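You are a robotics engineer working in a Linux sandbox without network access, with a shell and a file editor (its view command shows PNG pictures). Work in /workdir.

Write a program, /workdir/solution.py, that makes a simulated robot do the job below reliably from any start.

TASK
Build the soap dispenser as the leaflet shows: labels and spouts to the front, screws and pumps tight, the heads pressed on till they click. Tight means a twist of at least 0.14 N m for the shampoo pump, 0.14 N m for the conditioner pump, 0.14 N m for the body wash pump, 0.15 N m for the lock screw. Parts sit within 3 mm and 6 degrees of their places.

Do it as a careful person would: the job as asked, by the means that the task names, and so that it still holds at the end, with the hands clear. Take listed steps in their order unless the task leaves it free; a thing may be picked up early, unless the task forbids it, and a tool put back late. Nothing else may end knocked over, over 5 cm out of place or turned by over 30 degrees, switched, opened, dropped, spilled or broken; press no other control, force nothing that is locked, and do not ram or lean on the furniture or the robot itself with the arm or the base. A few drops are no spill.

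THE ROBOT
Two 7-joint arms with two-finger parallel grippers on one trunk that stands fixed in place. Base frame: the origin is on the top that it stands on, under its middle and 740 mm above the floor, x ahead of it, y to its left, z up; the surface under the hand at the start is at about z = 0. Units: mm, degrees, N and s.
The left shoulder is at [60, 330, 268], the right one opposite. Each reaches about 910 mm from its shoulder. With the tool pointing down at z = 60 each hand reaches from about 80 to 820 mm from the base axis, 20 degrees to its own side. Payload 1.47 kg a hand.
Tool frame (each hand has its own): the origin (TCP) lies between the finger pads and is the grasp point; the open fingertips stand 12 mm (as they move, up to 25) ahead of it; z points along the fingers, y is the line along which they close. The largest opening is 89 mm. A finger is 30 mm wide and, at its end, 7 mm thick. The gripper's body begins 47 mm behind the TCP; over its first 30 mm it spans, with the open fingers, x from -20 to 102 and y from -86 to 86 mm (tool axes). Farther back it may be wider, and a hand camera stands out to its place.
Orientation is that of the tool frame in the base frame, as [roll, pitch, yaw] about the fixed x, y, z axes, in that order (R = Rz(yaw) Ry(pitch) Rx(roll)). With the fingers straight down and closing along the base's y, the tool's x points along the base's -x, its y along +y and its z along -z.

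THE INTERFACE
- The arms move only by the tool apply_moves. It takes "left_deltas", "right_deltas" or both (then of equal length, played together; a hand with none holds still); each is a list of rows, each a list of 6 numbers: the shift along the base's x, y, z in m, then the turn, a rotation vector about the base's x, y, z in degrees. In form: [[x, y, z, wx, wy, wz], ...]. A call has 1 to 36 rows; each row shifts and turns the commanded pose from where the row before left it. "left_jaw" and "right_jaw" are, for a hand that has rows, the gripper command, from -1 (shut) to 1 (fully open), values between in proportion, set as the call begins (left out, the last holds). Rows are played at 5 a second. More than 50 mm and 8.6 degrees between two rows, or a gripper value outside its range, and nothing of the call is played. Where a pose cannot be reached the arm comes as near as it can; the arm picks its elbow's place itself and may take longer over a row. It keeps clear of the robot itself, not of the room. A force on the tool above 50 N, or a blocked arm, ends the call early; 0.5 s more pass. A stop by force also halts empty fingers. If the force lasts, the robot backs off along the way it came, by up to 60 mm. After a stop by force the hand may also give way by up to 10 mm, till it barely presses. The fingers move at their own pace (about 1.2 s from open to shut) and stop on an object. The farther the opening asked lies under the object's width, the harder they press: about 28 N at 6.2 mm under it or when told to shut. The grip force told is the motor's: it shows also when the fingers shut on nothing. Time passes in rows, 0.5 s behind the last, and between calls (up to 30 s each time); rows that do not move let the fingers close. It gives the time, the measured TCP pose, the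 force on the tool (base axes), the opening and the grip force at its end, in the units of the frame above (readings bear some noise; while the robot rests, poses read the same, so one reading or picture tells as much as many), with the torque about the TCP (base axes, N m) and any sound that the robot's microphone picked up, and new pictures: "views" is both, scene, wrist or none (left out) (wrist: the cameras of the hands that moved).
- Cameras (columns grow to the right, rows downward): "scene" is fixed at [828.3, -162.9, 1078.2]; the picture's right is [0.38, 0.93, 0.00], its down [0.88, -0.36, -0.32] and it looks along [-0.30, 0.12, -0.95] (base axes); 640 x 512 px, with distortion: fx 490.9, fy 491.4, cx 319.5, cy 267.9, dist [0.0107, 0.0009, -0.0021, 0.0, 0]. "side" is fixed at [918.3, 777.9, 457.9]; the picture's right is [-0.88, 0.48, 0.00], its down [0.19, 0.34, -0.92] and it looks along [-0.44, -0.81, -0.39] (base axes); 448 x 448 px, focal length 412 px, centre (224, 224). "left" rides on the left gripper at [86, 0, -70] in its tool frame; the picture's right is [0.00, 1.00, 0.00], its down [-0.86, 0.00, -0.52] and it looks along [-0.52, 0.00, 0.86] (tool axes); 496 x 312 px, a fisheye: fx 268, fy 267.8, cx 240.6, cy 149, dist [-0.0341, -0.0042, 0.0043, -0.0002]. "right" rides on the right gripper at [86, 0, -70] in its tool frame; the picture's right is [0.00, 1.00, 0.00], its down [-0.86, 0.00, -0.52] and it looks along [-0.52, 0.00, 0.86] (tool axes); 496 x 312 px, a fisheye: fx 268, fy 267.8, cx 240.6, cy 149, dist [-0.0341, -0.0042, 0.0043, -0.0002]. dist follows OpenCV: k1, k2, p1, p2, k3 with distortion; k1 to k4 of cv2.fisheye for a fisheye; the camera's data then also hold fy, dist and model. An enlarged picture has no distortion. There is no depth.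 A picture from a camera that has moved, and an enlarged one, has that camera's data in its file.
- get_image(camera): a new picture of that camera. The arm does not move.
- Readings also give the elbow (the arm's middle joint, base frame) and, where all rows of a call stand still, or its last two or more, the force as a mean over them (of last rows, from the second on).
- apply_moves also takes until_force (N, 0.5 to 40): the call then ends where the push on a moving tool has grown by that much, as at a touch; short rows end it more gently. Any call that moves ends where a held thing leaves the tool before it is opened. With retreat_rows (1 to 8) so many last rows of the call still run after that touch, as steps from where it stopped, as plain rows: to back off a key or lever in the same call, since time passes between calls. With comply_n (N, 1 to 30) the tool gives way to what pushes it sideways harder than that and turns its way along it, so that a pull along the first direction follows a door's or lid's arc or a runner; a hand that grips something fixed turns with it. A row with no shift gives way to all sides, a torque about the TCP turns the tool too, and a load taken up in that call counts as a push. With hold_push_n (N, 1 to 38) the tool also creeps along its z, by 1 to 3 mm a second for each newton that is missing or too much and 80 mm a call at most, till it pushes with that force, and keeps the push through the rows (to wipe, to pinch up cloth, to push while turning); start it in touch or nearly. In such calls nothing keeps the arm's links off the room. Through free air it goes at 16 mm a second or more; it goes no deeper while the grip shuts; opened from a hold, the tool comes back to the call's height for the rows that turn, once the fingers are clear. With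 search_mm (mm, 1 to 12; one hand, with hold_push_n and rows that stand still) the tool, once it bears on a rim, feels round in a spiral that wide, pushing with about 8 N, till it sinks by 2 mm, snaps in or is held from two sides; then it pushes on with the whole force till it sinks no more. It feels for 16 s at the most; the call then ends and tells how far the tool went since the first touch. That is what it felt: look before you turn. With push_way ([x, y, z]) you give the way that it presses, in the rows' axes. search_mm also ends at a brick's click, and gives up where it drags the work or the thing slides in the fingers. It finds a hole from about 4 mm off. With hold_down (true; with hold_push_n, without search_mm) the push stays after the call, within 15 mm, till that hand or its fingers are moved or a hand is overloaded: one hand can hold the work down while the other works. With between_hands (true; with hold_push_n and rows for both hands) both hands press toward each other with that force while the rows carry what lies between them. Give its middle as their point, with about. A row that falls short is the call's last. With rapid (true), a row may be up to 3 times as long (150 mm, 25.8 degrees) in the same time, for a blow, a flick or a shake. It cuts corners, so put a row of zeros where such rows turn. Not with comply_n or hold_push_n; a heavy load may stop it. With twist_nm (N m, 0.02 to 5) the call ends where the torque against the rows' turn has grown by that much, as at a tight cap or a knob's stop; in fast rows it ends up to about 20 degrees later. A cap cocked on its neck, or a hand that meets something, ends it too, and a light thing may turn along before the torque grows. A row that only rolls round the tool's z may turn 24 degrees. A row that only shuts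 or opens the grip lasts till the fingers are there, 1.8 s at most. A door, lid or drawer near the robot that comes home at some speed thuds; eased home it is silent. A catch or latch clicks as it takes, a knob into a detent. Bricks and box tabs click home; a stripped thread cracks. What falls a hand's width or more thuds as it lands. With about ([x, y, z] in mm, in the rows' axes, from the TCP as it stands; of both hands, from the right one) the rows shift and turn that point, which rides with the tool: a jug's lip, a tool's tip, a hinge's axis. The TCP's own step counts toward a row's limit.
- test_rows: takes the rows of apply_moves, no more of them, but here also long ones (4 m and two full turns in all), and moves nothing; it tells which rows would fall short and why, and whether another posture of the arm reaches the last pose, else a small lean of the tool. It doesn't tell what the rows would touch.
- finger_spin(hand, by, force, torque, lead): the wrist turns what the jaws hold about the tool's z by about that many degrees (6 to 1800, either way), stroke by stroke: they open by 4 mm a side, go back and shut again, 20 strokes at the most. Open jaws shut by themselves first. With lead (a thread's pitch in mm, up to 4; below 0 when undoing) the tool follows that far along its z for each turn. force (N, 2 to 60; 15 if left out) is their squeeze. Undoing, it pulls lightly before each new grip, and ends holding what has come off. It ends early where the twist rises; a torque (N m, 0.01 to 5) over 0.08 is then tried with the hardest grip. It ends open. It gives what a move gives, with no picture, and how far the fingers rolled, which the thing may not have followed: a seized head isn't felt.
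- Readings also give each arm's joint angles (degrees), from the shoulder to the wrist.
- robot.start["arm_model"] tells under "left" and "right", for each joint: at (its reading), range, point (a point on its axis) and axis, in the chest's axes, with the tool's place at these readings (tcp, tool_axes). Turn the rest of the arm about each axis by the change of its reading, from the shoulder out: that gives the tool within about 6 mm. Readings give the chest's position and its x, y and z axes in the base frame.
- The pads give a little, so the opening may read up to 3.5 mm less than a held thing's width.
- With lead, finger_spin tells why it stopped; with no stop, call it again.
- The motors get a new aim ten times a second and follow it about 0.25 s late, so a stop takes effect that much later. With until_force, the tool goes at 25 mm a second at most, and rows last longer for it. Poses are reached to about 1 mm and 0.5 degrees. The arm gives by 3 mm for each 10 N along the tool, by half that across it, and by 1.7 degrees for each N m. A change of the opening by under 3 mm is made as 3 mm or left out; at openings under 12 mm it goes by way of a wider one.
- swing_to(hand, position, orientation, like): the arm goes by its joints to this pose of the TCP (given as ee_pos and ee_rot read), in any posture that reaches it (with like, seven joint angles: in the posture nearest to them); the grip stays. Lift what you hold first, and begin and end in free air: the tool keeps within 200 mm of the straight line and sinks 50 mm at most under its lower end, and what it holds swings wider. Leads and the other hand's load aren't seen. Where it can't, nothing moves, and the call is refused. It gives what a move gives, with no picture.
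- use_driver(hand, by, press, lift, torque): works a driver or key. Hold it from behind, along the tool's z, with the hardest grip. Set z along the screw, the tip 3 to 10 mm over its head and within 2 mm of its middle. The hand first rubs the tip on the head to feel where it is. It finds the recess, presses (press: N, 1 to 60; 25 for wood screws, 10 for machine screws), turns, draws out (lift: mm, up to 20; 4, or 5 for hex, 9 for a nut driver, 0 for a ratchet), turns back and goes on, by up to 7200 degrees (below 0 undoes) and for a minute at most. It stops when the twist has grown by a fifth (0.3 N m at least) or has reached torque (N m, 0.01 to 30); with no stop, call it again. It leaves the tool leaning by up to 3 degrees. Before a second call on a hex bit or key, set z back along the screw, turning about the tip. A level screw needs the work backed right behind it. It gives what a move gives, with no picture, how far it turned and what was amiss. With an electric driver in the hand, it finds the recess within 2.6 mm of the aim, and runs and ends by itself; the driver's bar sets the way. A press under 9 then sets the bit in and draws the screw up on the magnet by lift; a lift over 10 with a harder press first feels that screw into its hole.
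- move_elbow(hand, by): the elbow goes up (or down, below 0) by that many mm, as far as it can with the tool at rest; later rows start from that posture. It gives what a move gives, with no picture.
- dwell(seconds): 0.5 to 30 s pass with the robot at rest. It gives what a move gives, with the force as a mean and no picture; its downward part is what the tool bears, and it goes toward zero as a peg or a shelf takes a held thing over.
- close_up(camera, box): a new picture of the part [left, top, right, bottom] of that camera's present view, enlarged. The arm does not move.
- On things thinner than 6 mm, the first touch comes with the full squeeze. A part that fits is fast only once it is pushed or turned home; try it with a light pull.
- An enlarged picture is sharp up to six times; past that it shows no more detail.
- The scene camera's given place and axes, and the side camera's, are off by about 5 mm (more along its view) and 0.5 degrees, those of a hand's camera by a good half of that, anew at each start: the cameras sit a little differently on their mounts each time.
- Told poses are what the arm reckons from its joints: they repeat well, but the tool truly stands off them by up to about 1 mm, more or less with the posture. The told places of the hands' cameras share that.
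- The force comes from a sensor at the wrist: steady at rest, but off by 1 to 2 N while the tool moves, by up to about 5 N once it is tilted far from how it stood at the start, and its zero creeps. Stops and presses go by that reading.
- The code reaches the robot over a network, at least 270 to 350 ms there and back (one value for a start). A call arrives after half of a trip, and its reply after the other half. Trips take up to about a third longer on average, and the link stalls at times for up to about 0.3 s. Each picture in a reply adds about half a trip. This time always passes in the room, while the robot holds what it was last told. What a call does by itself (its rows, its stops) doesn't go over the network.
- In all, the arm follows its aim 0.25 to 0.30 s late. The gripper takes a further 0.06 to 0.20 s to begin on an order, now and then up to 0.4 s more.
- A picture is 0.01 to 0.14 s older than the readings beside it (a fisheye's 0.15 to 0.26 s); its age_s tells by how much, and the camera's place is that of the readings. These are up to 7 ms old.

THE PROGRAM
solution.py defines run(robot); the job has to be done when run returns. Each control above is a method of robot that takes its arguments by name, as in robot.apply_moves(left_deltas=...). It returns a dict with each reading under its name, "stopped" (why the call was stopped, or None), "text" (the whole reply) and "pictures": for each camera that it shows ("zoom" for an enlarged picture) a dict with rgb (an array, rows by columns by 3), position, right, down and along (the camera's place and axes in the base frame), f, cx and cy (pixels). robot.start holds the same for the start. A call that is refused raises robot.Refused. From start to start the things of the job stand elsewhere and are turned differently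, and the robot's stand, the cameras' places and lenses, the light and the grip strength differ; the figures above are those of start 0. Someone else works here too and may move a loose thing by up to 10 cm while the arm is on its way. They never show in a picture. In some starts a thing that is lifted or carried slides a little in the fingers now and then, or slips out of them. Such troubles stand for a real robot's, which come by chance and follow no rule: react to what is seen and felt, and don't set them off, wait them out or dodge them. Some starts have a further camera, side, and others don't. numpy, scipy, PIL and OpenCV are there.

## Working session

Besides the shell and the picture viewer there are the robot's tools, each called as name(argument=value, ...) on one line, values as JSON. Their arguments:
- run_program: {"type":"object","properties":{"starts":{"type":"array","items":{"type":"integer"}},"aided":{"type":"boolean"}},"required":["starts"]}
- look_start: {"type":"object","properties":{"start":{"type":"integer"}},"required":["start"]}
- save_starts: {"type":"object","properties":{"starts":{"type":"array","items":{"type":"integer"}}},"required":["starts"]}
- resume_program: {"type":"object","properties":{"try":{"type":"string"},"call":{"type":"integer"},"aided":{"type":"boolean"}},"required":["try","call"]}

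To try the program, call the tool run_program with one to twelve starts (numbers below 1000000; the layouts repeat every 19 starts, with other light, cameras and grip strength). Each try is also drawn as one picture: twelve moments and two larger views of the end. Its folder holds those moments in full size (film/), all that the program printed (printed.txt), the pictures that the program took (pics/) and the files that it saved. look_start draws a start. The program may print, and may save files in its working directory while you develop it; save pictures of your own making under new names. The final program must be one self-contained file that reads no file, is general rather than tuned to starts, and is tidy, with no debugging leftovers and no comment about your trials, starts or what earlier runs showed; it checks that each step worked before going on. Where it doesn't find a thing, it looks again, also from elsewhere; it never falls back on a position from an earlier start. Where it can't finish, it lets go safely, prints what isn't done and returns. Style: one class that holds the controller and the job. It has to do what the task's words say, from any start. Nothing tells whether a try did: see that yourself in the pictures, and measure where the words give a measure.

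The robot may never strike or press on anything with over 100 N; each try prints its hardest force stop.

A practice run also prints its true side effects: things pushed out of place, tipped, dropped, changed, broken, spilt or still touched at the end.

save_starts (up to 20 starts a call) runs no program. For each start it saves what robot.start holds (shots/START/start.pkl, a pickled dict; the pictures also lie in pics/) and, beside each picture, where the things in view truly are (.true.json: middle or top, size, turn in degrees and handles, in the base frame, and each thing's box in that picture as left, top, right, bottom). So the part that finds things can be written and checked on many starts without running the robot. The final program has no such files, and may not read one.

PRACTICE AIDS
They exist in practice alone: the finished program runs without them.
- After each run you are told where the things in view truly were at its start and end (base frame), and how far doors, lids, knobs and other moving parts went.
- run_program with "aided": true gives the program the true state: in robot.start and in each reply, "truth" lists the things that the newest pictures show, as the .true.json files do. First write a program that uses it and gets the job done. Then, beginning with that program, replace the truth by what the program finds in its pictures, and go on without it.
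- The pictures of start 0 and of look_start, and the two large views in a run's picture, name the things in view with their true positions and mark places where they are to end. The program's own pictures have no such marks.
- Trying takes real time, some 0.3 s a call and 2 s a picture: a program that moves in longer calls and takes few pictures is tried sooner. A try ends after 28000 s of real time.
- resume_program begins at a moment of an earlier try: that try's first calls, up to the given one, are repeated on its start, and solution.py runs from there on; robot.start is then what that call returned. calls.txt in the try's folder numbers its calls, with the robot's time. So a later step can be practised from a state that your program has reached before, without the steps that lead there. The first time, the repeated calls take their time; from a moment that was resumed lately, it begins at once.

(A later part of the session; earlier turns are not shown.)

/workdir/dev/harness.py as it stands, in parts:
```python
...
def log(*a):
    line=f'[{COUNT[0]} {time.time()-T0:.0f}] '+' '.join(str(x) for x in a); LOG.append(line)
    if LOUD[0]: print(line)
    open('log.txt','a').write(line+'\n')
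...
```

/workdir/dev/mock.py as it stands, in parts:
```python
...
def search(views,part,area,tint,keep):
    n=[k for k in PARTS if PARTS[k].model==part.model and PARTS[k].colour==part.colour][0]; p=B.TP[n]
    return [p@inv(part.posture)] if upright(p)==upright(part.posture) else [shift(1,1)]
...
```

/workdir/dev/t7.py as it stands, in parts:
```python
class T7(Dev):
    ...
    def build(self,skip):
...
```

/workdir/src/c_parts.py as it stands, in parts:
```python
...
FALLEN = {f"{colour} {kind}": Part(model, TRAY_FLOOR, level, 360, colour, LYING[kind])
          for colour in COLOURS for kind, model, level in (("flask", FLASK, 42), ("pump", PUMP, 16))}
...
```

run_program(starts=[97,98,103,109,110,113,101,105,95,96,106,107], aided=true)

```text
start 97: the program ran to its end; ended at 1751 s after 335 calls; force stops 0; side effects: none; picture: runs/016_start97/film.png
truly, at the start (base frame, mm): dispenser stand middle [488.0, -3.0, 58.0], turned 22.0 degrees; shampoo flask middle [399.0, -240.0, 67.0], turned 92.0 degrees; body wash flask middle [403.0, -325.0, 67.0], turned 92.0 degrees; conditioner flask middle [407.0, -410.0, 67.0], turned 92.0 degrees; drip grid middle [537.0, 270.0, 16.0], turned 91.0 degrees; bottle yoke middle [498.0, -321.0, 17.0], turned 92.0 degrees; drip pan middle [573.0, -318.0, 11.0], turned 92.0 degrees; shampoo pump middle [378.0, 306.0, 81.0], turned 91.0 degrees; body wash pump middle [379.0, 250.0, 81.0], turned 91.0 degrees; conditioner pump middle [376.0, 362.0, 81.0], turned 91.0 degrees; shampoo pump head middle [469.0, 343.0, 13.0], turned 91.0 degrees; conditioner pump head middle [472.0, 223.0, 13.0], turned 91.0 degrees; lock screw middle [590.0, 353.0, 16.0], turned 91.0 degrees; body wash pump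 head middle [471.0, 283.0, 13.0], turned 91.0 degrees; lock screw middle [607.0, 307.0, 8.0], turned -35.0 degrees; soap dispenser leaflet middle [206.0, -5.0, 133.0], turned 84.0 degrees
truly, at the end (base frame, mm): dispenser stand middle [488.0, -3.0, 58.0], turned 22.0 degrees; shampoo flask middle [423.0, -7.0, 73.0], turned 21.0 degrees; body wash flask middle [539.0, 39.0, 73.0], turned 22.0 degrees; conditioner flask middle [480.0, 16.0, 73.0], turned 21.0 degrees; drip grid middle [501.0, -33.0, 26.0], turned -158.0 degrees; bottle yoke middle [481.0, 15.0, 118.0], turned -159.0 degrees; drip pan middle [501.0, -34.0, 17.0], turned -158.0 degrees; shampoo pump middle [378.0, 306.0, 81.0], turned 91.0 degrees; body wash pump middle [379.0, 250.0, 81.0], turned 91.0 degrees; conditioner pump middle [376.0, 362.0, 81.0], turned 91.0 degrees; shampoo pump head middle [469.0, 343.0, 13.0], turned 91.0 degrees; conditioner pump head middle [472.0, 223.0, 13.0], turned 91.0 degrees; lock screw middle [578.0, 54.0, 115.0], turned -25.0 degrees; body wash pump head middle [471.0, 283.0, 13.0], turned 91.0 degrees; lock screw middle [607.0, 307.0, 8.0], turned -35.0 degrees; pump tray middle [482.0, 309.0, 58.0], turned 91.0 degrees
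the second screw: there is no way to free the second screw
the second screw: there is no way to free the second screw
the second screw: there is no way to free the second screw
tightening the first screw: the first screw does not turn tight
time up

start 98: the program ran to its end; ended at 745 s after 262 calls; force stops 0; side effects: none; picture: runs/016_start98/film.png
truly, at the start (base frame, mm): dispenser stand middle [449.0, 70.0, 58.0], turned 9.0 degrees; shampoo flask middle [387.0, -220.0, 67.0], turned 90.0 degrees; body wash flask middle [387.0, -305.0, 67.0], turned 90.0 degrees; conditioner flask middle [387.0, -390.0, 67.0], turned 90.0 degrees; drip grid middle [537.0, 269.0, 16.0], turned 89.0 degrees; bottle yoke middle [482.0, -305.0, 17.0], turned 90.0 degrees; drip pan middle [557.0, -305.0, 11.0], turned 90.0 degrees; shampoo pump middle [379.0, 311.0, 81.0], turned 89.0 degrees; body wash pump middle [378.0, 255.0, 81.0], turned 89.0 degrees; conditioner pump middle [380.0, 367.0, 81.0], turned 89.0 degrees; shampoo pump head middle [472.0, 345.0, 13.0], turned 89.0 degrees; conditioner pump head middle [470.0, 225.0, 13.0], turned 89.0 degrees; lock screw middle [592.0, 350.0, 16.0], turned 89.0 degrees; body wash pump head middle [471.0, 285.0, 13.0], turned 89.0 degrees; lock screw middle [643.0, 336.0, 4.0], turned 127.0 degrees; soap dispenser leaflet middle [210.0, 0.0, 133.0], turned 90.0 degrees
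truly, at the end (base frame, mm): dispenser stand middle [449.0, 70.0, 58.0], turned 9.0 degrees; shampoo flask middle [385.0, 80.0, 73.0], turned 9.0 degrees; body wash flask middle [507.0, 99.0, 73.0], turned 10.0 degrees; conditioner flask middle [446.0, 89.0, 73.0], turned 9.0 degrees; drip grid middle [453.0, 37.0, 26.0], turned -171.0 degrees; bottle yoke middle [447.0, 89.0, 118.0], turned 9.0 degrees; drip pan middle [454.0, 36.0, 17.0], turned 9.0 degrees; shampoo pump middle [379.0, 311.0, 81.0], turned 89.0 degrees; body wash pump middle [378.0, 255.0, 81.0], turned 89.0 degrees; conditioner pump middle [380.0, 367.0, 81.0], turned 89.0 degrees; shampoo pump head middle [472.0, 345.0, 13.0], turned 89.0 degrees; conditioner pump head middle [470.0, 225.0, 13.0], turned 89.0 degrees; lock screw middle [549.0, 106.0, 121.0], turned -41.0 degrees; body wash pump head middle [471.0, 285.0, 13.0], turned 89.0 degrees; lock screw middle [558.0, -31.0, 4.0], turned 129.0 degrees; guest towel middle [256.0, 535.0, 24.0], its own corners [[373.0, 495.0, 7.0], [357.0, 599.0, 7.0], [149.0, 599.0, 25.0], [131.0, 475.0, 49.0]], 26% lying open
the second screw: the right hand does not reach [342.  93. 190.]
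the second screw: the right hand does not reach [343.  94. 190.]
the second screw: the right hand does not reach [343.  94. 190.]
clearing the hands: the right hand does not reach [542. -41.  68.]
BAD ['the second screw'] ['tightening the first screw', 'tightening the second screw', 'the green pump', 'the green head']

start 103: the program ran to its end; ended at 1750 s after 434 calls; force stops 0; side effects: disp screw1 is still touched; picture: runs/016_start103/film.png
truly, at the start (base frame, mm): dispenser stand middle [484.0, 55.0, 58.0], turned 145.0 degrees; shampoo flask middle [383.0, -190.0, 67.0], turned 89.0 degrees; body wash flask middle [381.0, -275.0, 67.0], turned 89.0 degrees; conditioner flask middle [379.0, -360.0, 67.0], turned 89.0 degrees; drip grid middle [541.0, 313.0, 16.0], turned 90.0 degrees; bottle yoke middle [476.0, -277.0, 17.0], turned 89.0 degrees; drip pan middle [551.0, -279.0, 11.0], turned 89.0 degrees; shampoo pump middle [382.0, 354.0, 81.0], turned 90.0 degrees; body wash pump middle [382.0, 298.0, 81.0], turned 90.0 degrees; conditioner pump middle [382.0, 410.0, 81.0], turned 90.0 degrees; shampoo pump head middle [475.0, 388.0, 13.0], turned 90.0 degrees; conditioner pump head middle [474.0, 268.0, 13.0], turned 90.0 degrees; lock screw middle [595.0, 395.0, 16.0], turned 90.0 degrees; body wash pump head middle [474.0, 328.0, 13.0], turned 90.0 degrees; lock screw middle [578.0, 351.0, 8.0], turned 45.0 degrees; pump tray middle [487.0, 353.0, 58.0], turned 90.0 degrees
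truly, at the end (base frame, mm): dispenser stand middle [484.0, 55.0, 58.0], turned 145.0 degrees; shampoo flask middle [524.0, 3.0, 73.0], turned 145.0 degrees; body wash flask middle [423.0, 75.0, 73.0], turned 145.0 degrees; conditioner flask middle [473.0, 39.0, 73.0], turned 145.0 degrees; drip grid middle [505.0, 82.0, 26.0], turned 144.0 degrees; bottle yoke middle [474.0, 39.0, 118.0], turned -35.0 degrees; drip pan middle [504.0, 82.0, 17.0], turned -35.0 degrees; shampoo pump middle [382.0, 354.0, 81.0], turned 90.0 degrees; body wash pump middle [382.0, 298.0, 81.0], turned 90.0 degrees; conditioner pump middle [382.0, 410.0, 81.0], turned 90.0 degrees; shampoo pump head middle [475.0, 388.0, 13.0], turned 90.0 degrees; conditioner pump head middle [474.0, 268.0, 13.0], turned 90.0 degrees; lock screw middle [558.0, -22.0, 115.0], turned -63.0 degrees; body wash pump head middle [474.0, 328.0, 13.0], turned 90.0 degrees; lock screw middle [396.0, 97.0, 125.0], turned -119.0 degrees; soap dispenser leaflet middle [210.0, 50.0, 133.0], turned 90.0 degrees
tightening the first screw: the first screw does not turn tight
time up

start 109: the program ran to its end; ended at 1774 s after 449 calls; force stops 0; side effects: none; picture: runs/016_start109/film.png
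truly, at the start (base frame, mm): dispenser stand middle [423.0, -34.0, 58.0], turned 29.0 degrees; shampoo flask middle [354.0, -274.0, 67.0], turned 87.0 degrees; body wash flask middle [349.0, -358.0, 67.0], turned 87.0 degrees; conditioner flask middle [345.0, -443.0, 67.0], turned 87.0 degrees; drip grid middle [479.0, 225.0, 16.0], turned 90.0 degrees; bottle yoke middle [444.0, -363.0, 17.0], turned 87.0 degrees; drip pan middle [519.0, -367.0, 11.0], turned 87.0 degrees; shampoo pump middle [320.0, 265.0, 81.0], turned 90.0 degrees; body wash pump middle [320.0, 209.0, 81.0], turned 90.0 degrees; conditioner pump middle [320.0, 321.0, 81.0], turned 90.0 degrees; shampoo pump head middle [413.0, 300.0, 13.0], turned 90.0 degrees; conditioner pump head middle [413.0, 180.0, 13.0], turned 90.0 degrees; lock screw middle [516.0, 294.0, 8.0], turned -139.0 degrees; body wash pump head middle [413.0, 240.0, 13.0], turned 90.0 degrees; lock screw middle [533.0, 263.0, 16.0], turned 90.0 degrees; soap dispenser leaflet middle [162.0, -19.0, 133.0], turned 91.0 degrees
truly, at the end (base frame, mm): dispenser stand middle [423.0, -34.0, 58.0], turned 29.0 degrees; shampoo flask middle [360.0, -46.0, 73.0], turned 29.0 degrees; body wash flask middle [468.0, 14.0, 73.0], turned 29.0 degrees; conditioner flask middle [414.0, -16.0, 73.0], turned 30.0 degrees; drip grid middle [439.0, -64.0, 26.0], turned -151.0 degrees; bottle yoke middle [414.0, -16.0, 118.0], turned -151.0 degrees; drip pan middle [439.0, -63.0, 17.0], turned -151.0 degrees; shampoo pump middle [320.0, 264.0, 81.0], turned 90.0 degrees; body wash pump middle [320.0, 208.0, 81.0], turned 90.0 degrees; conditioner pump middle [320.0, 320.0, 81.0], turned 90.0 degrees; shampoo pump head middle [412.0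, 298.0, 13.0], turned 90.0 degrees; conditioner pump head middle [412.0, 178.0, 13.0], turned 90.0 degrees; lock screw middle [323.0, -66.0, 121.0], turned 15.0 degrees; body wash pump head middle [412.0, 238.0, 13.0], turned 90.0 degrees; lock screw middle [505.0, 34.0, 115.0], turned 42.0 degrees; pump tray middle [425.0, 263.0, 58.0], turned 90.0 degrees
the second screw: the fingers did not close on the second screw
the second screw: a screw is not to be found
the second screw: a screw is not to be found
time up

start 110: the program ran to its end; ended at 1753 s after 452 calls; force stops 0; side effects: none; picture: runs/016_start110/film.png
truly, at the start (base frame, mm): dispenser stand middle [525.0, -105.0, 58.0], turned 145.0 degrees; shampoo flask middle [443.0, -319.0, 67.0], turned 93.0 degrees; body wash flask middle [447.0, -404.0, 67.0], turned 93.0 degrees; conditioner flask middle [452.0, -488.0, 67.0], turned 93.0 degrees; drip grid middle [604.0, 166.0, 16.0], turned 93.0 degrees; bottle yoke middle [542.0, -399.0, 17.0], turned 93.0 degrees; drip pan middle [617.0, -395.0, 11.0], turned 93.0 degrees; shampoo pump middle [443.0, 199.0, 81.0], turned 93.0 degrees; body wash pump middle [446.0, 143.0, 81.0], turned 93.0 degrees; conditioner pump middle [441.0, 255.0, 81.0], turned 93.0 degrees; shampoo pump head middle [534.0, 238.0, 13.0], turned 93.0 degrees; conditioner pump head middle [540.0, 118.0, 13.0], turned 93.0 degrees; lock screw middle [654.0, 251.0, 16.0], turned 93.0 degrees; body wash pump head middle [526.0, 159.0, 13.0], turned -74.0 degrees; lock screw middle [648.0, 185.0, 8.0], turned -67.0 degrees; soap dispenser leaflet middle [265.0, -85.0, 133.0], turned 91.0 degrees
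truly, at the end (base frame, mm): dispenser stand middle [524.0, -105.0, 58.0], turned 145.0 degrees; shampoo flask middle [563.0, -157.0, 73.0], turned 146.0 degrees; body wash flask middle [462.0, -86.0, 73.0], turned 146.0 degrees; conditioner flask middle [513.0, -122.0, 73.0], turned 145.0 degrees; drip grid middle [545.0, -77.0, 26.0], turned 145.0 degrees; bottle yoke middle [513.0, -122.0, 118.0], turned 145.0 degrees; drip pan middle [544.0, -77.0, 17.0], turned 145.0 degrees; shampoo pump middle [443.0, 199.0, 81.0], turned 93.0 degrees; body wash pump middle [446.0, 143.0, 81.0], turned 93.0 degrees; conditioner pump middle [608.0, -73.0, 17.0], turned 29.0 degrees; shampoo pump head middle [534.0, 238.0, 13.0], turned 93.0 degrees; conditioner pump head middle [540.0, 118.0, 13.0], turned 93.0 degrees; lock screw middle [598.0, -181.0, 115.0], turned -50.0 degrees; body wash pump head middle [526.0, 159.0, 13.0], turned -74.0 degrees; lock screw middle [427.0, -62.0, 121.0], turned -7.0 degrees; guest towel middle [306.0, 435.0, 24.0], its own corners [[423.0, 395.0, 7.0], [407.0, 499.0, 7.0], [199.0, 499.0, 25.0], [181.0, 375.0, 49.0]], 26% lying open
the second screw: the second screw does not come free
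the second screw: a screw is not to be found
the second screw: there is no way to free the second screw
the green pump: the green pump slipped out of the fingers
time up

start 113: the program ran to its end; ended at 1813 s after 399 calls; force stops 0; side effects: none; picture: runs/016_start113/film.png
truly, at the start (base frame, mm): dispenser stand middle [558.0, -124.0, 58.0], turned 32.0 degrees; shampoo flask middle [445.0, -330.0, 67.0], turned 90.0 degrees; body wash flask middle [445.0, -415.0, 67.0], turned 90.0 degrees; conditioner flask middle [445.0, -500.0, 67.0], turned 90.0 degrees; drip grid middle [586.0, 171.0, 16.0], turned 93.0 degrees; bottle yoke middle [540.0, -415.0, 17.0], turned 90.0 degrees; drip pan middle [615.0, -415.0, 11.0], turned 90.0 degrees; shampoo pump middle [425.0, 203.0, 81.0], turned 93.0 degrees; body wash pump middle [428.0, 147.0, 81.0], turned 93.0 degrees; conditioner pump middle [423.0, 259.0, 81.0], turned 93.0 degrees; shampoo pump head middle [516.0, 243.0, 13.0], turned 93.0 degrees; conditioner pump head middle [522.0, 123.0, 13.0], turned 93.0 degrees; lock screw middle [636.0, 256.0, 16.0], turned 93.0 degrees; body wash pump head middle [519.0, 183.0, 13.0], turned 93.0 degrees; lock screw middle [656.0, 214.0, 8.0], turned -143.0 degrees; soap dispenser leaflet middle [254.0, -171.0, 133.0], turned 92.0 degrees
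truly, at the end (base frame, mm): dispenser stand middle [558.0, -124.0, 58.0], turned 31.0 degrees; shampoo flask middle [495.0, -139.0, 73.0], turned 32.0 degrees; body wash flask middle [601.0, -74.0, 73.0], turned 32.0 degrees; conditioner flask middle [548.0, -107.0, 73.0], turned 32.0 degrees; drip grid middle [577.0, -151.0, 26.0], turned 31.0 degrees; bottle yoke middle [548.0, -106.0, 118.0], turned -149.0 degrees; drip pan middle [576.0, -152.0, 17.0], turned -149.0 degrees; shampoo pump middle [426.0, 203.0, 81.0], turned 93.0 degrees; body wash pump middle [428.0, 147.0, 81.0], turned 93.0 degrees; conditioner pump middle [423.0, 259.0, 81.0], turned 93.0 degrees; shampoo pump head middle [516.0, 242.0, 13.0], turned 93.0 degrees; conditioner pump head middle [522.0, 122.0, 13.0], turned 93.0 degrees; lock screw middle [637.0, -52.0, 115.0], turned -79.0 degrees; body wash pump head middle [519.0, 182.0, 13.0], turned 93.0 degrees; lock screw middle [438.0, -197.0, 4.0], turned 62.0 degrees; pump tray middle [530.0, 208.0, 58.0], turned 93.0 degrees
the second screw: the second screw met something as it was set down
the second screw: the second screw is not where it should be
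the second screw: a screw is not to be found
tightening the first screw: the first screw does not turn tight
time up

start 101: the program ran to its end; ended at 1751 s after 324 calls; force stops 0; side effects: none; picture: runs/016_start101/film.png
truly, at the start (base frame, mm): dispenser stand middle [537.0, -1.0, 58.0], turned 110.0 degrees; shampoo flask middle [449.0, -242.0, 67.0], turned 85.0 degrees; body wash flask middle [442.0, -327.0, 67.0], turned 85.0 degrees; conditioner flask middle [435.0, -412.0, 67.0], turned 85.0 degrees; drip grid middle [581.0, 256.0, 16.0], turned 87.0 degrees; bottle yoke middle [537.0, -335.0, 17.0], turned 85.0 degrees; drip pan middle [611.0, -341.0, 11.0], turned 85.0 degrees; shampoo pump middle [425.0, 305.0, 81.0], turned 87.0 degrees; body wash pump middle [422.0, 249.0, 81.0], turned 87.0 degrees; conditioner pump middle [428.0, 361.0, 81.0], turned 87.0 degrees; shampoo pump head middle [519.0, 335.0, 13.0], turned 87.0 degrees; conditioner pump head middle [512.0, 215.0, 13.0], turned 87.0 degrees; lock screw middle [640.0, 335.0, 16.0], turned 87.0 degrees; body wash pump head middle [505.0, 273.0, 13.0], turned -123.0 degrees; lock screw middle [653.0, 295.0, 16.0], turned 61.0 degrees; soap dispenser leaflet middle [256.0, -18.0, 133.0], turned 90.0 degrees
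truly, at the end (base frame, mm): dispenser stand middle [537.0, -1.0, 58.0], turned 110.0 degrees; shampoo flask middle [540.0, -66.0, 73.0], turned 110.0 degrees; body wash flask middle [497.0, 51.0, 73.0], turned 110.0 degrees; conditioner flask middle [518.0, -8.0, 73.0], turned 110.0 degrees; drip grid middle [569.0, 10.0, 26.0], turned 110.0 degrees; bottle yoke middle [519.0, -8.0, 118.0], turned 110.0 degrees; drip pan middle [569.0, 10.0, 17.0], turned 110.0 degrees; shampoo pump middle [425.0, 305.0, 81.0], turned 87.0 degrees; body wash pump middle [422.0, 249.0, 81.0], turned 87.0 degrees; conditioner pump middle [428.0, 361.0, 81.0], turned 87.0 degrees; shampoo pump head middle [519.0, 335.0, 13.0], turned 87.0 degrees; conditioner pump head middle [512.0, 215.0, 13.0], turned 87.0 degrees; lock screw middle [483.0, 90.0, 115.0], turned 120.0 degrees; body wash pump head middle [505.0, 273.0, 13.0], turned -123.0 degrees; lock screw middle [554.0, -105.0, 115.0], turned -6.0 degrees; soap dispenser leaflet middle [256.0, -18.0, 133.0], turned 90.0 degrees
tightening the first screw: the first screw does not turn tight
time up

start 105: the program ran to its end; ended at 1754 s after 368 calls; force stops 0; side effects: none; picture: runs/016_start105/film.png
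truly, at the start (base frame, mm): dispenser stand middle [557.0, -82.0, 58.0], turned -82.0 degrees; shampoo flask middle [449.0, -331.0, 67.0], turned 93.0 degrees; body wash flask middle [452.0, -416.0, 67.0], turned 93.0 degrees; conditioner flask middle [456.0, -501.0, 67.0], turned 93.0 degrees; drip grid middle [578.0, 171.0, 16.0], turned 91.0 degrees; bottle yoke middle [547.0, -411.0, 17.0], turned 93.0 degrees; drip pan middle [622.0, -408.0, 11.0], turned 93.0 degrees; shampoo pump middle [419.0, 209.0, 81.0], turned 91.0 degrees; body wash pump middle [419.0, 153.0, 81.0], turned 91.0 degrees; conditioner pump middle [418.0, 265.0, 81.0], turned 91.0 degrees; shampoo pump head middle [511.0, 245.0, 13.0], turned 91.0 degrees; conditioner pump head middle [512.0, 125.0, 13.0], turned 91.0 degrees; lock screw middle [645.0, 251.0, 16.0], turned -171.0 degrees; body wash pump head middle [511.0, 185.0, 13.0], turned 91.0 degrees; lock screw middle [632.0, 209.0, 16.0], turned 91.0 degrees; soap dispenser leaflet middle [255.0, -68.0, 133.0], turned 91.0 degrees
truly, at the end (base frame, mm): dispenser stand middle [557.0, -82.0, 58.0], turned -83.0 degrees; shampoo flask middle [569.0, -18.0, 73.0], turned -83.0 degrees; body wash flask middle [585.0, -140.0, 73.0], turned -83.0 degrees; conditioner flask middle [577.0, -79.0, 73.0], turned -83.0 degrees; drip grid middle [524.0, -86.0, 26.0], turned 97.0 degrees; bottle yoke middle [577.0, -79.0, 118.0], turned -83.0 degrees; drip pan middle [524.0, -86.0, 17.0], turned -83.0 degrees; shampoo pump middle [419.0, 209.0, 81.0], turned 91.0 degrees; body wash pump middle [419.0, 153.0, 81.0], turned 91.0 degrees; conditioner pump middle [418.0, 265.0, 81.0], turned 91.0 degrees; shampoo pump head middle [511.0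, 245.0, 13.0], turned 91.0 degrees; conditioner pump head middle [512.0, 125.0, 13.0], turned 91.0 degrees; lock screw middle [590.0, -182.0, 115.0], turned 16.0 degrees; body wash pump head middle [511.0, 185.0, 13.0], turned 91.0 degrees; lock screw middle [563.0, 24.0, 115.0], turned 55.0 degrees; pump tray middle [524.0, 210.0, 58.0], turned 91.0 degrees
tightening the first screw: the first screw does not turn tight
time up

start 95: the program ran to its end; ended at 1751 s after 454 calls; force stops 0; side effects: none; picture: runs/016_start95/film.png
truly, at the start (base frame, mm): dispenser stand middle [496.0, 10.0, 58.0], turned 102.0 degrees; shampoo flask middle [408.0, -251.0, 67.0], turned 83.0 degrees; body wash flask middle [397.0, -335.0, 67.0], turned 83.0 degrees; conditioner flask middle [386.0, -419.0, 67.0], turned 83.0 degrees; drip grid middle [553.0, 265.0, 16.0], turned 93.0 degrees; bottle yoke middle [491.0, -347.0, 17.0], turned 83.0 degrees; drip pan middle [566.0, -357.0, 11.0], turned 83.0 degrees; shampoo pump middle [392.0, 298.0, 81.0], turned 93.0 degrees; body wash pump middle [395.0, 242.0, 81.0], turned 93.0 degrees; conditioner pump middle [390.0, 354.0, 81.0], turned 93.0 degrees; shampoo pump head middle [474.0, 366.0, 13.0], turned -175.0 degrees; conditioner pump head middle [488.0, 217.0, 13.0], turned 93.0 degrees; lock screw middle [603.0, 349.0, 16.0], turned 93.0 degrees; body wash pump head middle [486.0, 277.0, 13.0], turned 93.0 degrees; lock screw middle [605.0, 305.0, 16.0], turned 93.0 degrees; soap dispenser leaflet middle [203.0, 31.0, 133.0], turned 92.0 degrees
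truly, at the end (base frame, mm): dispenser stand middle [496.0, 10.0, 58.0], turned 102.0 degrees; shampoo flask middle [490.0, -55.0, 73.0], turned 102.0 degrees; body wash flask middle [464.0, 67.0, 73.0], turned 102.0 degrees; conditioner flask middle [476.0, 6.0, 73.0], turned 102.0 degrees; drip grid middle [529.0, 16.0, 26.0], turned 102.0 degrees; bottle yoke middle [477.0, 7.0, 118.0], turned 102.0 degrees; drip pan middle [529.0, 16.0, 17.0], turned -78.0 degrees; shampoo pump middle [392.0, 298.0, 81.0], turned 93.0 degrees; body wash pump middle [395.0, 242.0, 81.0], turned 93.0 degrees; conditioner pump middle [390.0, 354.0, 81.0], turned 93.0 degrees; shampoo pump head middle [474.0, 366.0, 13.0], turned -175.0 degrees; conditioner pump head middle [488.0, 217.0, 13.0], turned 93.0 degrees; lock screw middle [499.0, -96.0, 115.0], turned -62.0 degrees; body wash pump head middle [486.0, 277.0, 13.0], turned 93.0 degrees; lock screw middle [455.0, 107.0, 115.0], turned 151.0 degrees; pump tray middle [497.0, 302.0, 58.0], turned 93.0 degrees
the drip pan: the pan is not where it should be
the orange flask: the orange flask slipped out of the fingers
the green flask: the green flask slipped out of the fingers
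the blue flask: the blue flask slipped out of the fingers
the blue flask: the blue flask is not where it should be
tightening the second screw: the second screw is not where it should be
time up

start 96: the program ran to its end; ended at 897 s after 263 calls; force stops 0; side effects: none; picture: runs/016_start96/film.png
truly, at the start (base frame, mm): dispenser stand middle [492.0, 5.0, 58.0], turned 111.0 degrees; shampoo flask middle [398.0, -224.0, 67.0], turned 89.0 degrees; body wash flask middle [398.0, -309.0, 67.0], turned 89.0 degrees; conditioner flask middle [397.0, -394.0, 67.0], turned 89.0 degrees; drip grid middle [551.0, 257.0, 16.0], turned 88.0 degrees; bottle yoke middle [493.0, -310.0, 17.0], turned 89.0 degrees; drip pan middle [568.0, -311.0, 11.0], turned 89.0 degrees; shampoo pump middle [394.0, 303.0, 81.0], turned 88.0 degrees; body wash pump middle [392.0, 247.0, 81.0], turned 88.0 degrees; conditioner pump middle [396.0, 359.0, 81.0], turned 88.0 degrees; shampoo pump head middle [488.0, 334.0, 13.0], turned 88.0 degrees; conditioner pump head middle [483.0, 214.0, 13.0], turned 88.0 degrees; lock screw middle [608.0, 337.0, 16.0], turned 88.0 degrees; body wash pump head middle [485.0, 274.0, 13.0], turned 88.0 degrees; lock screw middle [607.0, 293.0, 16.0], turned 88.0 degrees; bottle tray middle [478.0, -310.0, 7.0], turned 89.0 degrees
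truly, at the end (base frame, mm): dispenser stand middle [492.0, 5.0, 58.0], turned 111.0 degrees; shampoo flask middle [419.0, 310.0, 27.0], turned 18.0 degrees; body wash flask middle [504.0, -141.0, 28.0], turned -83.0 degrees; conditioner flask middle [474.0, -3.0, 73.0], turned 111.0 degrees; drip grid middle [523.0, 15.0, 26.0], turned 111.0 degrees; bottle yoke middle [493.0, -310.0, 17.0], turned 89.0 degrees; drip pan middle [523.0, 16.0, 17.0], turned 111.0 degrees; shampoo pump middle [394.0, 303.0, 81.0], turned 88.0 degrees; body wash pump middle [392.0, 247.0, 81.0], turned 88.0 degrees; conditioner pump middle [393.0, 358.0, 82.0], turned 88.0 degrees; shampoo pump head middle [488.0, 335.0, 13.0], turned 90.0 degrees; conditioner pump head middle [485.0, 195.0, 13.0], turned 110.0 degrees; lock screw middle [608.0, 337.0, 16.0], turned 88.0 degrees; body wash pump head middle [527.0, 318.0, 13.0], turned 85.0 degrees; lock screw middle [607.0, 293.0, 16.0], turned 88.0 degrees; guest towel middle [256.0, 535.0, 24.0], its own corners [[373.0, 495.0, 7.0], [357.0, 599.0, 7.0], [149.0, 599.0, 25.0], [131.0, 475.0, 49.0]], 26% lying open
the orange flask: the orange flask slipped out of the fingers
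the orange flask: the orange flask is not to be found
the orange flask: the orange flask is not to be found
the green flask: the green flask slipped out of the fingers
the blue flask: the blue flask slipped out of the fingers
the blue flask: the blue flask is not to be found
the blue flask: the blue flask is not to be found
the yoke: there is no way to grip the yoke
the yoke: there is no way to grip the yoke
the yoke: there is no way to grip the yoke
BAD ['the orange flask', 'the blue flask', 'the yoke'] ['the first screw', 'the second screw', 'tightening the first screw', 'tightening the second screw', 'the green pump']

start 106: the program ran to its end; ended at 706 s after 235 calls; force stops 0; side effects: disp conditioner is still touched; picture: runs/016_start106/film.png
truly, at the start (base frame, mm): dispenser stand middle [539.0, 96.0, 58.0], turned -17.0 degrees; shampoo flask middle [445.0, -180.0, 67.0], turned 90.0 degrees; body wash flask middle [445.0, -265.0, 67.0], turned 90.0 degrees; conditioner flask middle [445.0, -350.0, 67.0], turned 90.0 degrees; drip grid middle [587.0, 320.0, 16.0], turned 92.0 degrees; bottle yoke middle [540.0, -265.0, 17.0], turned 90.0 degrees; drip pan middle [615.0, -265.0, 11.0], turned 90.0 degrees; shampoo pump middle [427.0, 355.0, 81.0], turned 92.0 degrees; body wash pump middle [429.0, 299.0, 81.0], turned 92.0 degrees; conditioner pump middle [425.0, 411.0, 81.0], turned 92.0 degrees; shampoo pump head middle [518.0, 393.0, 13.0], turned 92.0 degrees; conditioner pump head middle [522.0, 273.0, 13.0], turned 92.0 degrees; lock screw middle [639.0, 404.0, 16.0], turned 92.0 degrees; body wash pump head middle [520.0, 333.0, 13.0], turned 92.0 degrees; lock screw middle [655.0, 348.0, 16.0], turned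 -95.0 degrees; soap dispenser leaflet middle [262.0, 128.0, 133.0], turned 93.0 degrees
truly, at the end (base frame, mm): dispenser stand middle [539.0, 96.0, 58.0], turned -17.0 degrees; shampoo flask middle [502.0, -233.0, 36.0], turned 0.0 degrees; body wash flask middle [434.0, -267.0, 67.0], turned 106.0 degrees; conditioner flask middle [502.0, 6.0, 43.0], turned -114.0 degrees; drip grid middle [530.0, 64.0, 26.0], turned 163.0 degrees; bottle yoke middle [540.0, -265.0, 17.0], turned 90.0 degrees; drip pan middle [530.0, 64.0, 17.0], turned -17.0 degrees; shampoo pump middle [427.0, 355.0, 81.0], turned 92.0 degrees; body wash pump middle [429.0, 299.0, 81.0], turned 92.0 degrees; conditioner pump middle [425.0, 411.0, 81.0], turned 92.0 degrees; shampoo pump head middle [518.0, 393.0, 13.0], turned 92.0 degrees; conditioner pump head middle [522.0, 273.0, 13.0], turned 92.0 degrees; lock screw middle [639.0, 404.0, 16.0], turned 92.0 degrees; body wash pump head middle [520.0, 333.0, 13.0], turned 92.0 degrees; lock screw middle [655.0, 348.0, 16.0], turned -95.0 degrees; soap dispenser leaflet middle [262.0, 128.0, 133.0], turned 93.0 degrees
the drip pan: the pan does not go into its place
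the orange flask: the orange flask slipped out of the fingers
the orange flask: the orange flask is not to be found
the orange flask: the orange flask is not to be found
the green flask: the green flask slipped out of the fingers
the green flask: the green flask met something as it was set down
the green flask: the green flask met something as it was set down
clearing the hands: the green flask met something as it was set down
clearing the hands: the green flask met something as it was set down
BAD ['the orange flask', 'the green flask'] ['the blue flask', 'the yoke', 'the first screw', 'the second screw', 'tightening the first screw', 'tightening the second screw', 'the green pump']

start 107: the program ran to its end; ended at 1779 s after 472 calls; force stops 0; side effects: none; picture: runs/016_start107/film.png
truly, at the start (base frame, mm): dispenser stand middle [528.0, 6.0, 58.0], turned -34.0 degrees; shampoo flask middle [446.0, -232.0, 67.0], turned 92.0 degrees; body wash flask middle [449.0, -317.0, 67.0], turned 92.0 degrees; conditioner flask middle [453.0, -402.0, 67.0], turned 92.0 degrees; drip grid middle [587.0, 257.0, 16.0], turned 89.0 degrees; bottle yoke middle [544.0, -313.0, 17.0], turned 92.0 degrees; drip pan middle [619.0, -310.0, 11.0], turned 92.0 degrees; shampoo pump middle [429.0, 301.0, 81.0], turned 89.0 degrees; body wash pump middle [428.0, 245.0, 81.0], turned 89.0 degrees; conditioner pump middle [430.0, 357.0, 81.0], turned 89.0 degrees; shampoo pump head middle [522.0, 334.0, 13.0], turned 89.0 degrees; conditioner pump head middle [519.0, 214.0, 13.0], turned 89.0 degrees; lock screw middle [657.0, 332.0, 16.0], turned -177.0 degrees; body wash pump head middle [521.0, 274.0, 13.0], turned 89.0 degrees; lock screw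 middle [642.0, 294.0, 16.0], turned 89.0 degrees; soap dispenser leaflet middle [259.0, 23.0, 133.0], turned 94.0 degrees
truly, at the end (base frame, mm): dispenser stand middle [526.0, 7.0, 58.0], turned -33.0 degrees; shampoo flask middle [486.0, 58.0, 73.0], turned -33.0 degrees; body wash flask middle [589.0, -10.0, 73.0], turned -32.0 degrees; conditioner flask middle [537.0, 24.0, 73.0], turned -33.0 degrees; drip grid middle [509.0, -21.0, 26.0], turned 147.0 degrees; bottle yoke middle [538.0, 24.0, 118.0], turned 147.0 degrees; drip pan middle [508.0, -21.0, 17.0], turned 147.0 degrees; shampoo pump middle [429.0, 301.0, 81.0], turned 89.0 degrees; body wash pump middle [428.0, 245.0, 81.0], turned 89.0 degrees; conditioner pump middle [430.0, 357.0, 81.0], turned 89.0 degrees; shampoo pump head middle [522.0, 334.0, 13.0], turned 89.0 degrees; conditioner pump head middle [519.0, 214.0, 13.0], turned 89.0 degrees; lock screw middle [624.0, -33.0, 115.0], turned -172.0 degrees; body wash pump head middle [521.0, 274.0, 13.0], turned 89.0 degrees; lock screw middle [450.0, 81.0, 121.0], turned 57.0 degrees; guest towel middle [306.0, 535.0, 24.0], its own corners [[423.0, 495.0, 7.0], [407.0, 599.0, 7.0], [199.0, 599.0, 25.0], [181.0, 475.0, 49.0]], 26% lying open
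the orange flask: the orange flask slipped out of the fingers
the green flask: the green flask slipped out of the fingers
the blue flask: the blue flask slipped out of the fingers
the second screw: the second screw does not go into its place
time up
```

```bash
cd /workdir
awk '/STEP tightening the first/{p=1} p' runs/016_start101/log.txt | grep -E "finger_spin|left first|left second|TEXT|TRUE screw|STEP" | sed -E 's/ T \[[^]]*\]//; s/ J \[[^]]*\]//; s/F \[[^]]*\]//' | cut -c1-230 | head -30
```

```text
[202 2132] STEP tightening the first screw t561
[206 2169] left first screw 6.2 0
[209 2409]       TRUE screw [([554.0, -105.0, 120.0], 0)]
[209 2409]     r finger_spin {'hand': 'right', 'by': 1150, 'lead': 1.0, 'force': 15, 'torque': 0.24} t616 [ 554.8 -104.8  152.6] y4 l0.4  gap 16.0 0.1 it turns too hard, {'fingers rolled': 352.0, 'strokes': 5}
[209 2409]       TEXT fingers rolled: 352.0 / strokes: 5 / stopped: it turns too hard, or the strokes slip, at about 0.10 N m
[214 2438] left first screw 5.0 0.1
[217 2862]       TRUE screw [([554.0, -105.0, 117.0], 0)]
[217 2862]     r finger_spin {'hand': 'right', 'by': 1150, 'lead': 1.0, 'force': 60, 'torque': 0.24} t697 [ 554.6 -104.6  150.8] y225 l0.9  gap 16.0 0.0  {'fingers rolled': 1060.0, 'strokes': 7}
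[217 2862]       TEXT fingers rolled: 1060.0 / strokes: 7
[222 2900] left first screw 1.7 0.0
[225 3413]       TRUE screw [([554.0, -105.0, 115.0], 0)]
[225 3413]     r finger_spin {'hand': 'right', 'by': 1150, 'lead': 0.5531101417275531, 'force': 60, 'torque': 0.24} t791 [ 554.8 -105.1  148.7] y22 l0.6  gap 16.0 0.2  {'fingers rolled': 962.0, 'strokes': 8}
[225 3413]       TEXT fingers rolled: 962.0 / strokes: 8
[230 3437] left first screw -0.5 0.0
[233 3863]     r finger_spin {'hand': 'right', 'by': 1150, 'lead': 0.1, 'force': 60, 'torque': 0.24} t881 [ 554.  -105.1  148.8] y22 l0.3  gap 15.1 0.0  {'fingers rolled': 783.0, 'strokes': 10}
[233 3863]       TEXT fingers rolled: 783.0 / strokes: 10
[238 3887] left first screw -0.7 0.0
[241 4255]     r finger_spin {'hand': 'right', 'by': 1150, 'lead': 0.1, 'force': 60, 'torque': 0.24} t973 [ 554.4 -105.   148.4] y22 l0.5  gap 14.8 0.1  {'fingers rolled': 783.0, 'strokes': 10}
[241 4255]       TEXT fingers rolled: 783.0 / strokes: 10
[246 4273] left first screw -0.5 0.0
[249 4630]     r finger_spin {'hand': 'right', 'by': 1150, 'lead': 0.1, 'force': 60, 'torque': 0.24} t1062 [ 554.8 -104.9  148.6] y224 l0.2  gap 15.7 0.0  {'fingers rolled': 1061.0, 'strokes': 9}
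[249 4630]       TEXT fingers rolled: 1061.0 / strokes: 9
[254 4654] left first screw -0.6 0.0
[257 5063]     r finger_spin {'hand': 'right', 'by': 1150, 'lead': 0.1, 'force': 60, 'torque': 0.24} t1155 [ 554.7 -104.6  148.3] y225 l0.6  gap 15.7 0.0  {'fingers rolled': 1060.0, 'strokes': 8}
[257 5063]       TEXT fingers rolled: 1060.0 / strokes: 8
[262 5095] left first screw -0.7 0.0
[265 5487]     r finger_spin {'hand': 'right', 'by': 1150, 'lead': 0.1, 'force': 60, 'torque': 0.24} t1231 [ 554.6 -104.8  148.8] y224 l0.1  gap 15.7 0.1  {'fingers rolled': 760.0, 'strokes': 7}
[265 5487]       TEXT fingers rolled: 760.0 / strokes: 7
[272 5531] left first screw 0.1 0
[275 6056]     r finger_spin {'hand': 'right', 'by': 1150, 'lead': 0.1, 'force': 15, 'torque': 0.24} t1324 [ 554.4 -105.   148.3] y62 l0.4  gap 14.8 0.0 the twist at the w {'fingers rolled': 731.0, 'strokes': 9}
```

```bash
cd /workdir && cat > dev/sp.py <<'E'
import re,sys,glob
for d in sorted(glob.glob(f'runs/{sys.argv[1]}_start*')):
    out=[]; 
    for l in open(d+'/log.txt'):
        m=re.search(r'STEP (tightening the \w+|the \w+ pump)',l)
        if m: out.append('\n   '+m[1].split()[-1][:3]+':')
        m=re.search(r'\] left \w+ \w+ (\S+) (\S+)',l)
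        if m: out.append(f'L{m[1]}')
        m=re.search(r"finger_spin.*'force': (\d+), 'torque': ([\d.]+).* T (\[.*?\])",l)
        if m: out.append(f'f{m[1]}')
        m=re.search(r'TEXT.*rolled: (\S+) / strokes: (\d+)(.*)',l)
        if m:
            s=m[3]; k=re.search(r'about ([\d.]+)',s)
            out.append(f"{float(m[1]):.0f}/{m[2]}"+(f' SLIP{k[1]}' if k else ' TORQ' if 'asked' in s else s[:60])+';')
    if out: print(d[5:],' '.join(out))
E
python3 dev/sp.py 016 | cut -c1-330; python3 dev/sp.py 014 | cut -c1-250 | head -20; grep -n "def drive\|def use_key" -A32 /tmp/src_014/e_robot.py | head -70
```

```text
016_start101 
   fir: L6.2 f15 352/5 SLIP0.10; L5.0 f60 1060/7; L1.7 f60 962/8; L-0.5 f60 783/10; L-0.7 f60 783/10; L-0.5 f60 1061/9; L-0.6 f60 1060/8; L-0.7 f60 760/7; L0.1 f15 731/9 TORQ; L-0.5 
   sec: L5.4 f15 532/6 SLIP0.09; L3.8 f60 1060/7; L1.0 f60 1060/8; L-0.4 f60 881/7; L-0.6 f60 881/7; L-0.6
016_start103 
   fir: L4.3 f15 1070/7; L1.7 f60 1080/7; L-1.1 f60 900/6; L-1.1 f60 900/6; L-0.9 f60 900/6; L-1.0 f60 900/6; L-1.1 f60 1080/7; L-1.1 f60 1080/7; L-1.0 f15 1080/7; L-1.2 f60 900/6; L-1.2 f60 685/6 TORQ; L-1.2 
   sec: L10.7 f15 0/0 / stopped: the jaws are shut, and hold nothing; L13.6 f60 0/0 / stopped: the jaws are shut, and hold nothing; L9.9 f60 0/0 / stopped: the jaws are shut, and hold nothing; L9.1 f60 0/0 / stopped: the jaws are shut, and hold nothing; L8.6 f60 0/0 / stopped: the jaws are shut, and hold nothing; L7.4 f60 0/0 / 
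016_start105 
   fir: L6.1 f15 946/8; L2.8 f60 1060/7; L-0.2 f60 880/6; L-0.6 f60 880/6; L-0.7 f60 880/6; L-0.7 f60 880/6; L-0.7 f60 880/6; L-0.7 f60 1060/7; L-0.8 f15 1020/8 SLIP0.21; L-0.9 
   sec: L6.5 f15 1080/7; L3.2 f60 1080/7; L-0.0 f60 900/6; L-0.3 f60 727/7;
016_start107 
   fir: L5.0 f15 841/8; L2.7 f60 1070/7; L-0.0 f60 1070/7; L-0.8 f60 1070/7; L-0.8 f60 890/6; L-0.8 f60 890/6; L-1.0 f60 890/6; L-1.0 f60 890/6;
016_start109 
   fir: L5.4 f15 264/6 SLIP0.05; L4.5 f60 1090/7; L1.2 f60 1090/7; L-1.0 f60 910/8; L-0.5 f60 739/8;
016_start110 
   fir: L5.8 f15 1060/7; L2.7 f60 1090/7; L-0.6 f60 910/6; L-0.5 f60 790/7; L-0.7 f60 688/6 TORQ; L-0.5 
   pum:
016_start113 
   fir: L5.3 f15 712/9 SLIP0.05; L3.2 f60 1070/7; L-0.0 f60 852/9; L-0.9 f60 490/7; L-0.9 f60 711/8; L-0.3 f60 711/7; L-0.7 f60 711/7; L-0.7 f60 891/7; L-0.9 f15 891/7; L-1.0 f60 891/7;
016_start95 
   fir: L5.3 f15 1050/7; L1.9 f60 1060/7; L-1.3 f60 1060/9; L-1.6 f60 783/8; L-1.5 f60 304/4 TORQ; L-1.8 
   sec: L4.8 f15 1050/7; L2.6 f60 1050/7;
016_start97 
   fir: L6.6 f15 720/9; L4.2 f60 1080/7; L1.2 f60 682/8; L0.5 f60 501/7; L0.3 f60 564/8; L0.3 f60 799/6 / stopped: the grip shut on nothing; L-0.1 f60 786/8; L-0.3 f60 900/6; L-0.5 f15 692/9; L-0.4 f60 911/7; L-0.8 f60 571/7; L-0.7 f60 786/8; L-0.6 f60 1090/9; L-0.3 f60 691/8;
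014_start59 f15 1060/7; f15 10/2 TORQ; f15 1040/8 TORQ; f15 1046/8 TORQ;
014_start65 f15 1060/7; f15 10/2 TORQ; f15 1060/7; f15 10/2 TORQ; f15 1050/7; f15 20/2 TORQ; f15 7/2 TORQ; f15 7/2 TORQ;
014_start66 f15 1070/7; f15 777/7; f15 1070/7; f15 891/8; f15 891/8; f15 891/7; f15 891/7; f15 891/7; f15 891/7; f15 864/9 TORQ; f15 1070/7; f15 1/2 TORQ; f15 1029/8 TORQ; f15 1060/7; f15 10/2 TORQ;
014_start67 f15 880/8; f15 1060/7; f15 1060/7; f15 480/5 SLIP0.21; f15 777/7; f15 1070/7; f15 890/9; f15 570/7 SLIP0.23;
014_start73 f15 900/8; f15 1080/7; f15 1080/8; f15 1080/7; f15 1080/7; f15 1080/7; f15 1080/7; f15 1060/7; f15 1060/7; f15 1060/7; f15 1060/7; f15 1060/7; f15 1060/7; f15 1060/7; f15 408/6 TORQ; f15 1040/8 TORQ; f15 1040/8 TORQ; f15 1046/8 TORQ;
014_start75 f15 1050/7; f15 21/2 TORQ; f15 1060/7; f15 10/2 TORQ; f15 1030/8 TORQ;
```

```bash
cd /workdir && grep -n "key" /tmp/src_014/*.py | cut -c1-210; awk '/def tighten/,/def fit_pump/' /tmp/src_014/e_robot.py | head -90; grep -hE "use_driver" -A1 runs/014_start*/log.txt | grep TEXT | cut -c1-220 | sed -E 's/^\[[0-9 ]+\] +TEXT//' | head -24
```

```text
/tmp/src_014/b_vision.py:80:    for _, level, hull in sorted(blocks, key=lambda block: block[0]):
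/tmp/src_014/b_vision.py:162:                **{key: (picture[key] + 0.5) * factor - 0.5 for key in ("cx", "cy")})
/tmp/src_014/b_vision.py:349:    return max(fits, key=lambda each: each[1])
/tmp/src_014/c_parts.py:31:BLOCK, HOLDER = (20, -108), (90, -108)  # where a tray holds the screws and the key
/tmp/src_014/c_parts.py:44:         "key": Part(KEY, TRAY_FLOOR, 110, 180, "yellow"),
/tmp/src_014/c_parts.py:62:            "key": Handling(17.5, (0, 0, 100), (0, 180), 24, 180, 40, 1.2),
/tmp/src_014/d_search.py:90:        solid = max(part.model, key=lambda s: s.width * s.depth * (s.high - s.low))
/tmp/src_014/e_robot.py:14:RECESS, SOCKET = 3.0, 10.0  # how deep the key goes into a screw, and a stem into its head
/tmp/src_014/e_robot.py:18:               key=lambda spot: math.hypot(spot[0] + 0.2, 1.6 * spot[1]))[:23]
/tmp/src_014/e_robot.py:326:                    view = max(views, key=lambda each: len(visible_edges(each, model, pose, 8.0)[0]))
/tmp/src_014/e_robot.py:353:                    self.places.update(zip(missing, sorted(found, key=lean_of)))
/tmp/src_014/e_robot.py:376:        *faces, last = sorted(turned(self.places[name], 90), key=lambda pose: pose[0, 1])
/tmp/src_014/e_robot.py:420:        if score > SURE and (moved > 2.8 or kind_of(name) in ("screw", "key")):
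/tmp/src_014/e_robot.py:469:        if (takes + costs).min() == np.inf and kind not in ("key", "pump"):
/tmp/src_014/e_robot.py:527:            cost, *way = min(ways, key=lambda each: each[0])
/tmp/src_014/e_robot.py:531:        cost, gap, start, end, push = min(options, key=lambda option: option[0])
/tmp/src_014/e_robot.py:644:                   key=lambda seat: apart(self.pose_of("yoke") @ seat, shift(*shoulder(self.nearer_hand(self.places["pump tray"])))))
/tmp/src_014/e_robot.py:658:        hold = min(holds(kind_of(name)), key=lambda each: each.pose[2, 2])
/tmp/src_014/e_robot.py:660:        hand = min(SIDES, key=lambda side: strain(side, flat(*pose[:3, 3], bearing(side, pose)) @ hold.pose, opening, 30, reliefs))
/tmp/src_014/e_robot.py:680:    def key_seats(self, screw):
/tmp/src_014/e_robot.py:691:        """Tightens a screw with the key, a sixth of a turn at a time."""
/tmp/src_014/e_robot.py:693:            self.take("key", "stand", *(self.key_seats(each) for each in SCREWS))
/tmp/src_014/e_robot.py:695:        seat = min(self.key_seats(screw), key=lambda pose: sum(min(50, strain(
/tmp/src_014/e_robot.py:704:            self.note("key", spots[0][:2], round(touch, 1), round(short, 1), stopped)
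/tmp/src_014/e_robot.py:714:        raise Failed(f"the key does not tighten the {screw}")
/tmp/src_014/e_robot.py:716:    def return_key(self):
/tmp/src_014/e_robot.py:719:            self.sink(self.align("pump tray", seat, HANDLING["key"].depth))
/tmp/src_014/e_robot.py:720:            self.places["key"] = self.places["pump tray"] @ seat
/tmp/src_014/e_robot.py:762:            yield Step(6.3, f"tightening the {screw}", "key", partial(self.tighten, screw))
/tmp/src_014/e_robot.py:763:        yield Step(6.4, "putting the key back", "key", self.return_key)
/tmp/src_014/e_robot.py:818:            step = min((step for step in steps if step.stage == steps[0].stage), key=lambda step: self.hemmed_in(step.part))
    def tighten(self, screw):
        """Tightens a screw with the key, a sixth of a turn at a time."""
        if not self.load:
            self.take("key", "stand", *(self.key_seats(each) for each in SCREWS))
        hand, reliefs = self.load.hand, self.reliefs()
        seat = min(self.key_seats(screw), key=lambda pose: sum(min(50, strain(
            hand, self.tool_for(self.places["stand"] @ pose @ turn(z=-by)), 18, 35 * (by == 0), reliefs)) for by in (0, 33, 66)))
        goal = self.align(screw, inv(self.mounted[screw]) @ seat, RECESS)
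        spots = list(PECKS[:self.tries])
        for _ in range(30):
            touch = self.peck(hand, goal, 0.6 * np.array(spots[0]), 0)
            tip = self.held()[1][:3, 3]
            stopped = self.twist(hand, tip, -66, hold_push_n=5, push_way=DOWN, twist_nm=TIGHT)
            short = self.reading(hand)[2, 3] - goal[2, 3]
            self.note("key", spots[0][:2], round(touch, 1), round(short, 1), stopped)
            if short < RECESS - 1.2:
                self.twist(hand, tip, 3)
            else:
                spots.pop(0)
            self.rise(hand, RECESS + 3 - short, step=2)
            if stopped and short < RECESS - 1.2:
                return
            if not spots:
                break
        raise Failed(f"the key does not tighten the {screw}")

    def return_key(self):
        if self.load:
            seat = flat(*HOLDER, TRAY_FLOOR, yaw_of(inv(self.places["pump tray"]) @ self.load.origin))
            self.sink(self.align("pump tray", seat, HANDLING["key"].depth))
            self.places["key"] = self.places["pump tray"] @ seat
            self.let_go()

    def press_head(self, colour):
        """Presses a head on its pump with the spout to the front."""
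        name, pump = f"{colour} head", f"{colour} pump"
        self.mounted[pump] = shift(*self.mounted[pump][:3, 3])
        self.fetch(name, pump, flat(0, 0, STEM_TOP - SOCKET, -90))
        self.sink(self.align(pump, self.load.place, SOCKET), within=SOCKET - 1.6)
        clicked = self.click(self.load.hand, 18)
        hand = self.release(pump)
        for force in (28, 38):
            if not clicked:
                self.jaws(hand, 0)
                tips = apply(self.tools[hand], [0, 0, fingertip(0)])
                over = shift(*apply(self.pose_of(name), [0, 0, 18 + SOCKET]) - tips) @ self.tools[hand]
                self.reach(hand, shift(z=10) @ over, over, step=10)
                clicked = self.click(hand, force)
                self.move(hand, shift(z=25) @ over, step=10, rest=0)
        self.confirm(hand, name)

    def fit_pump(self, colour):
```

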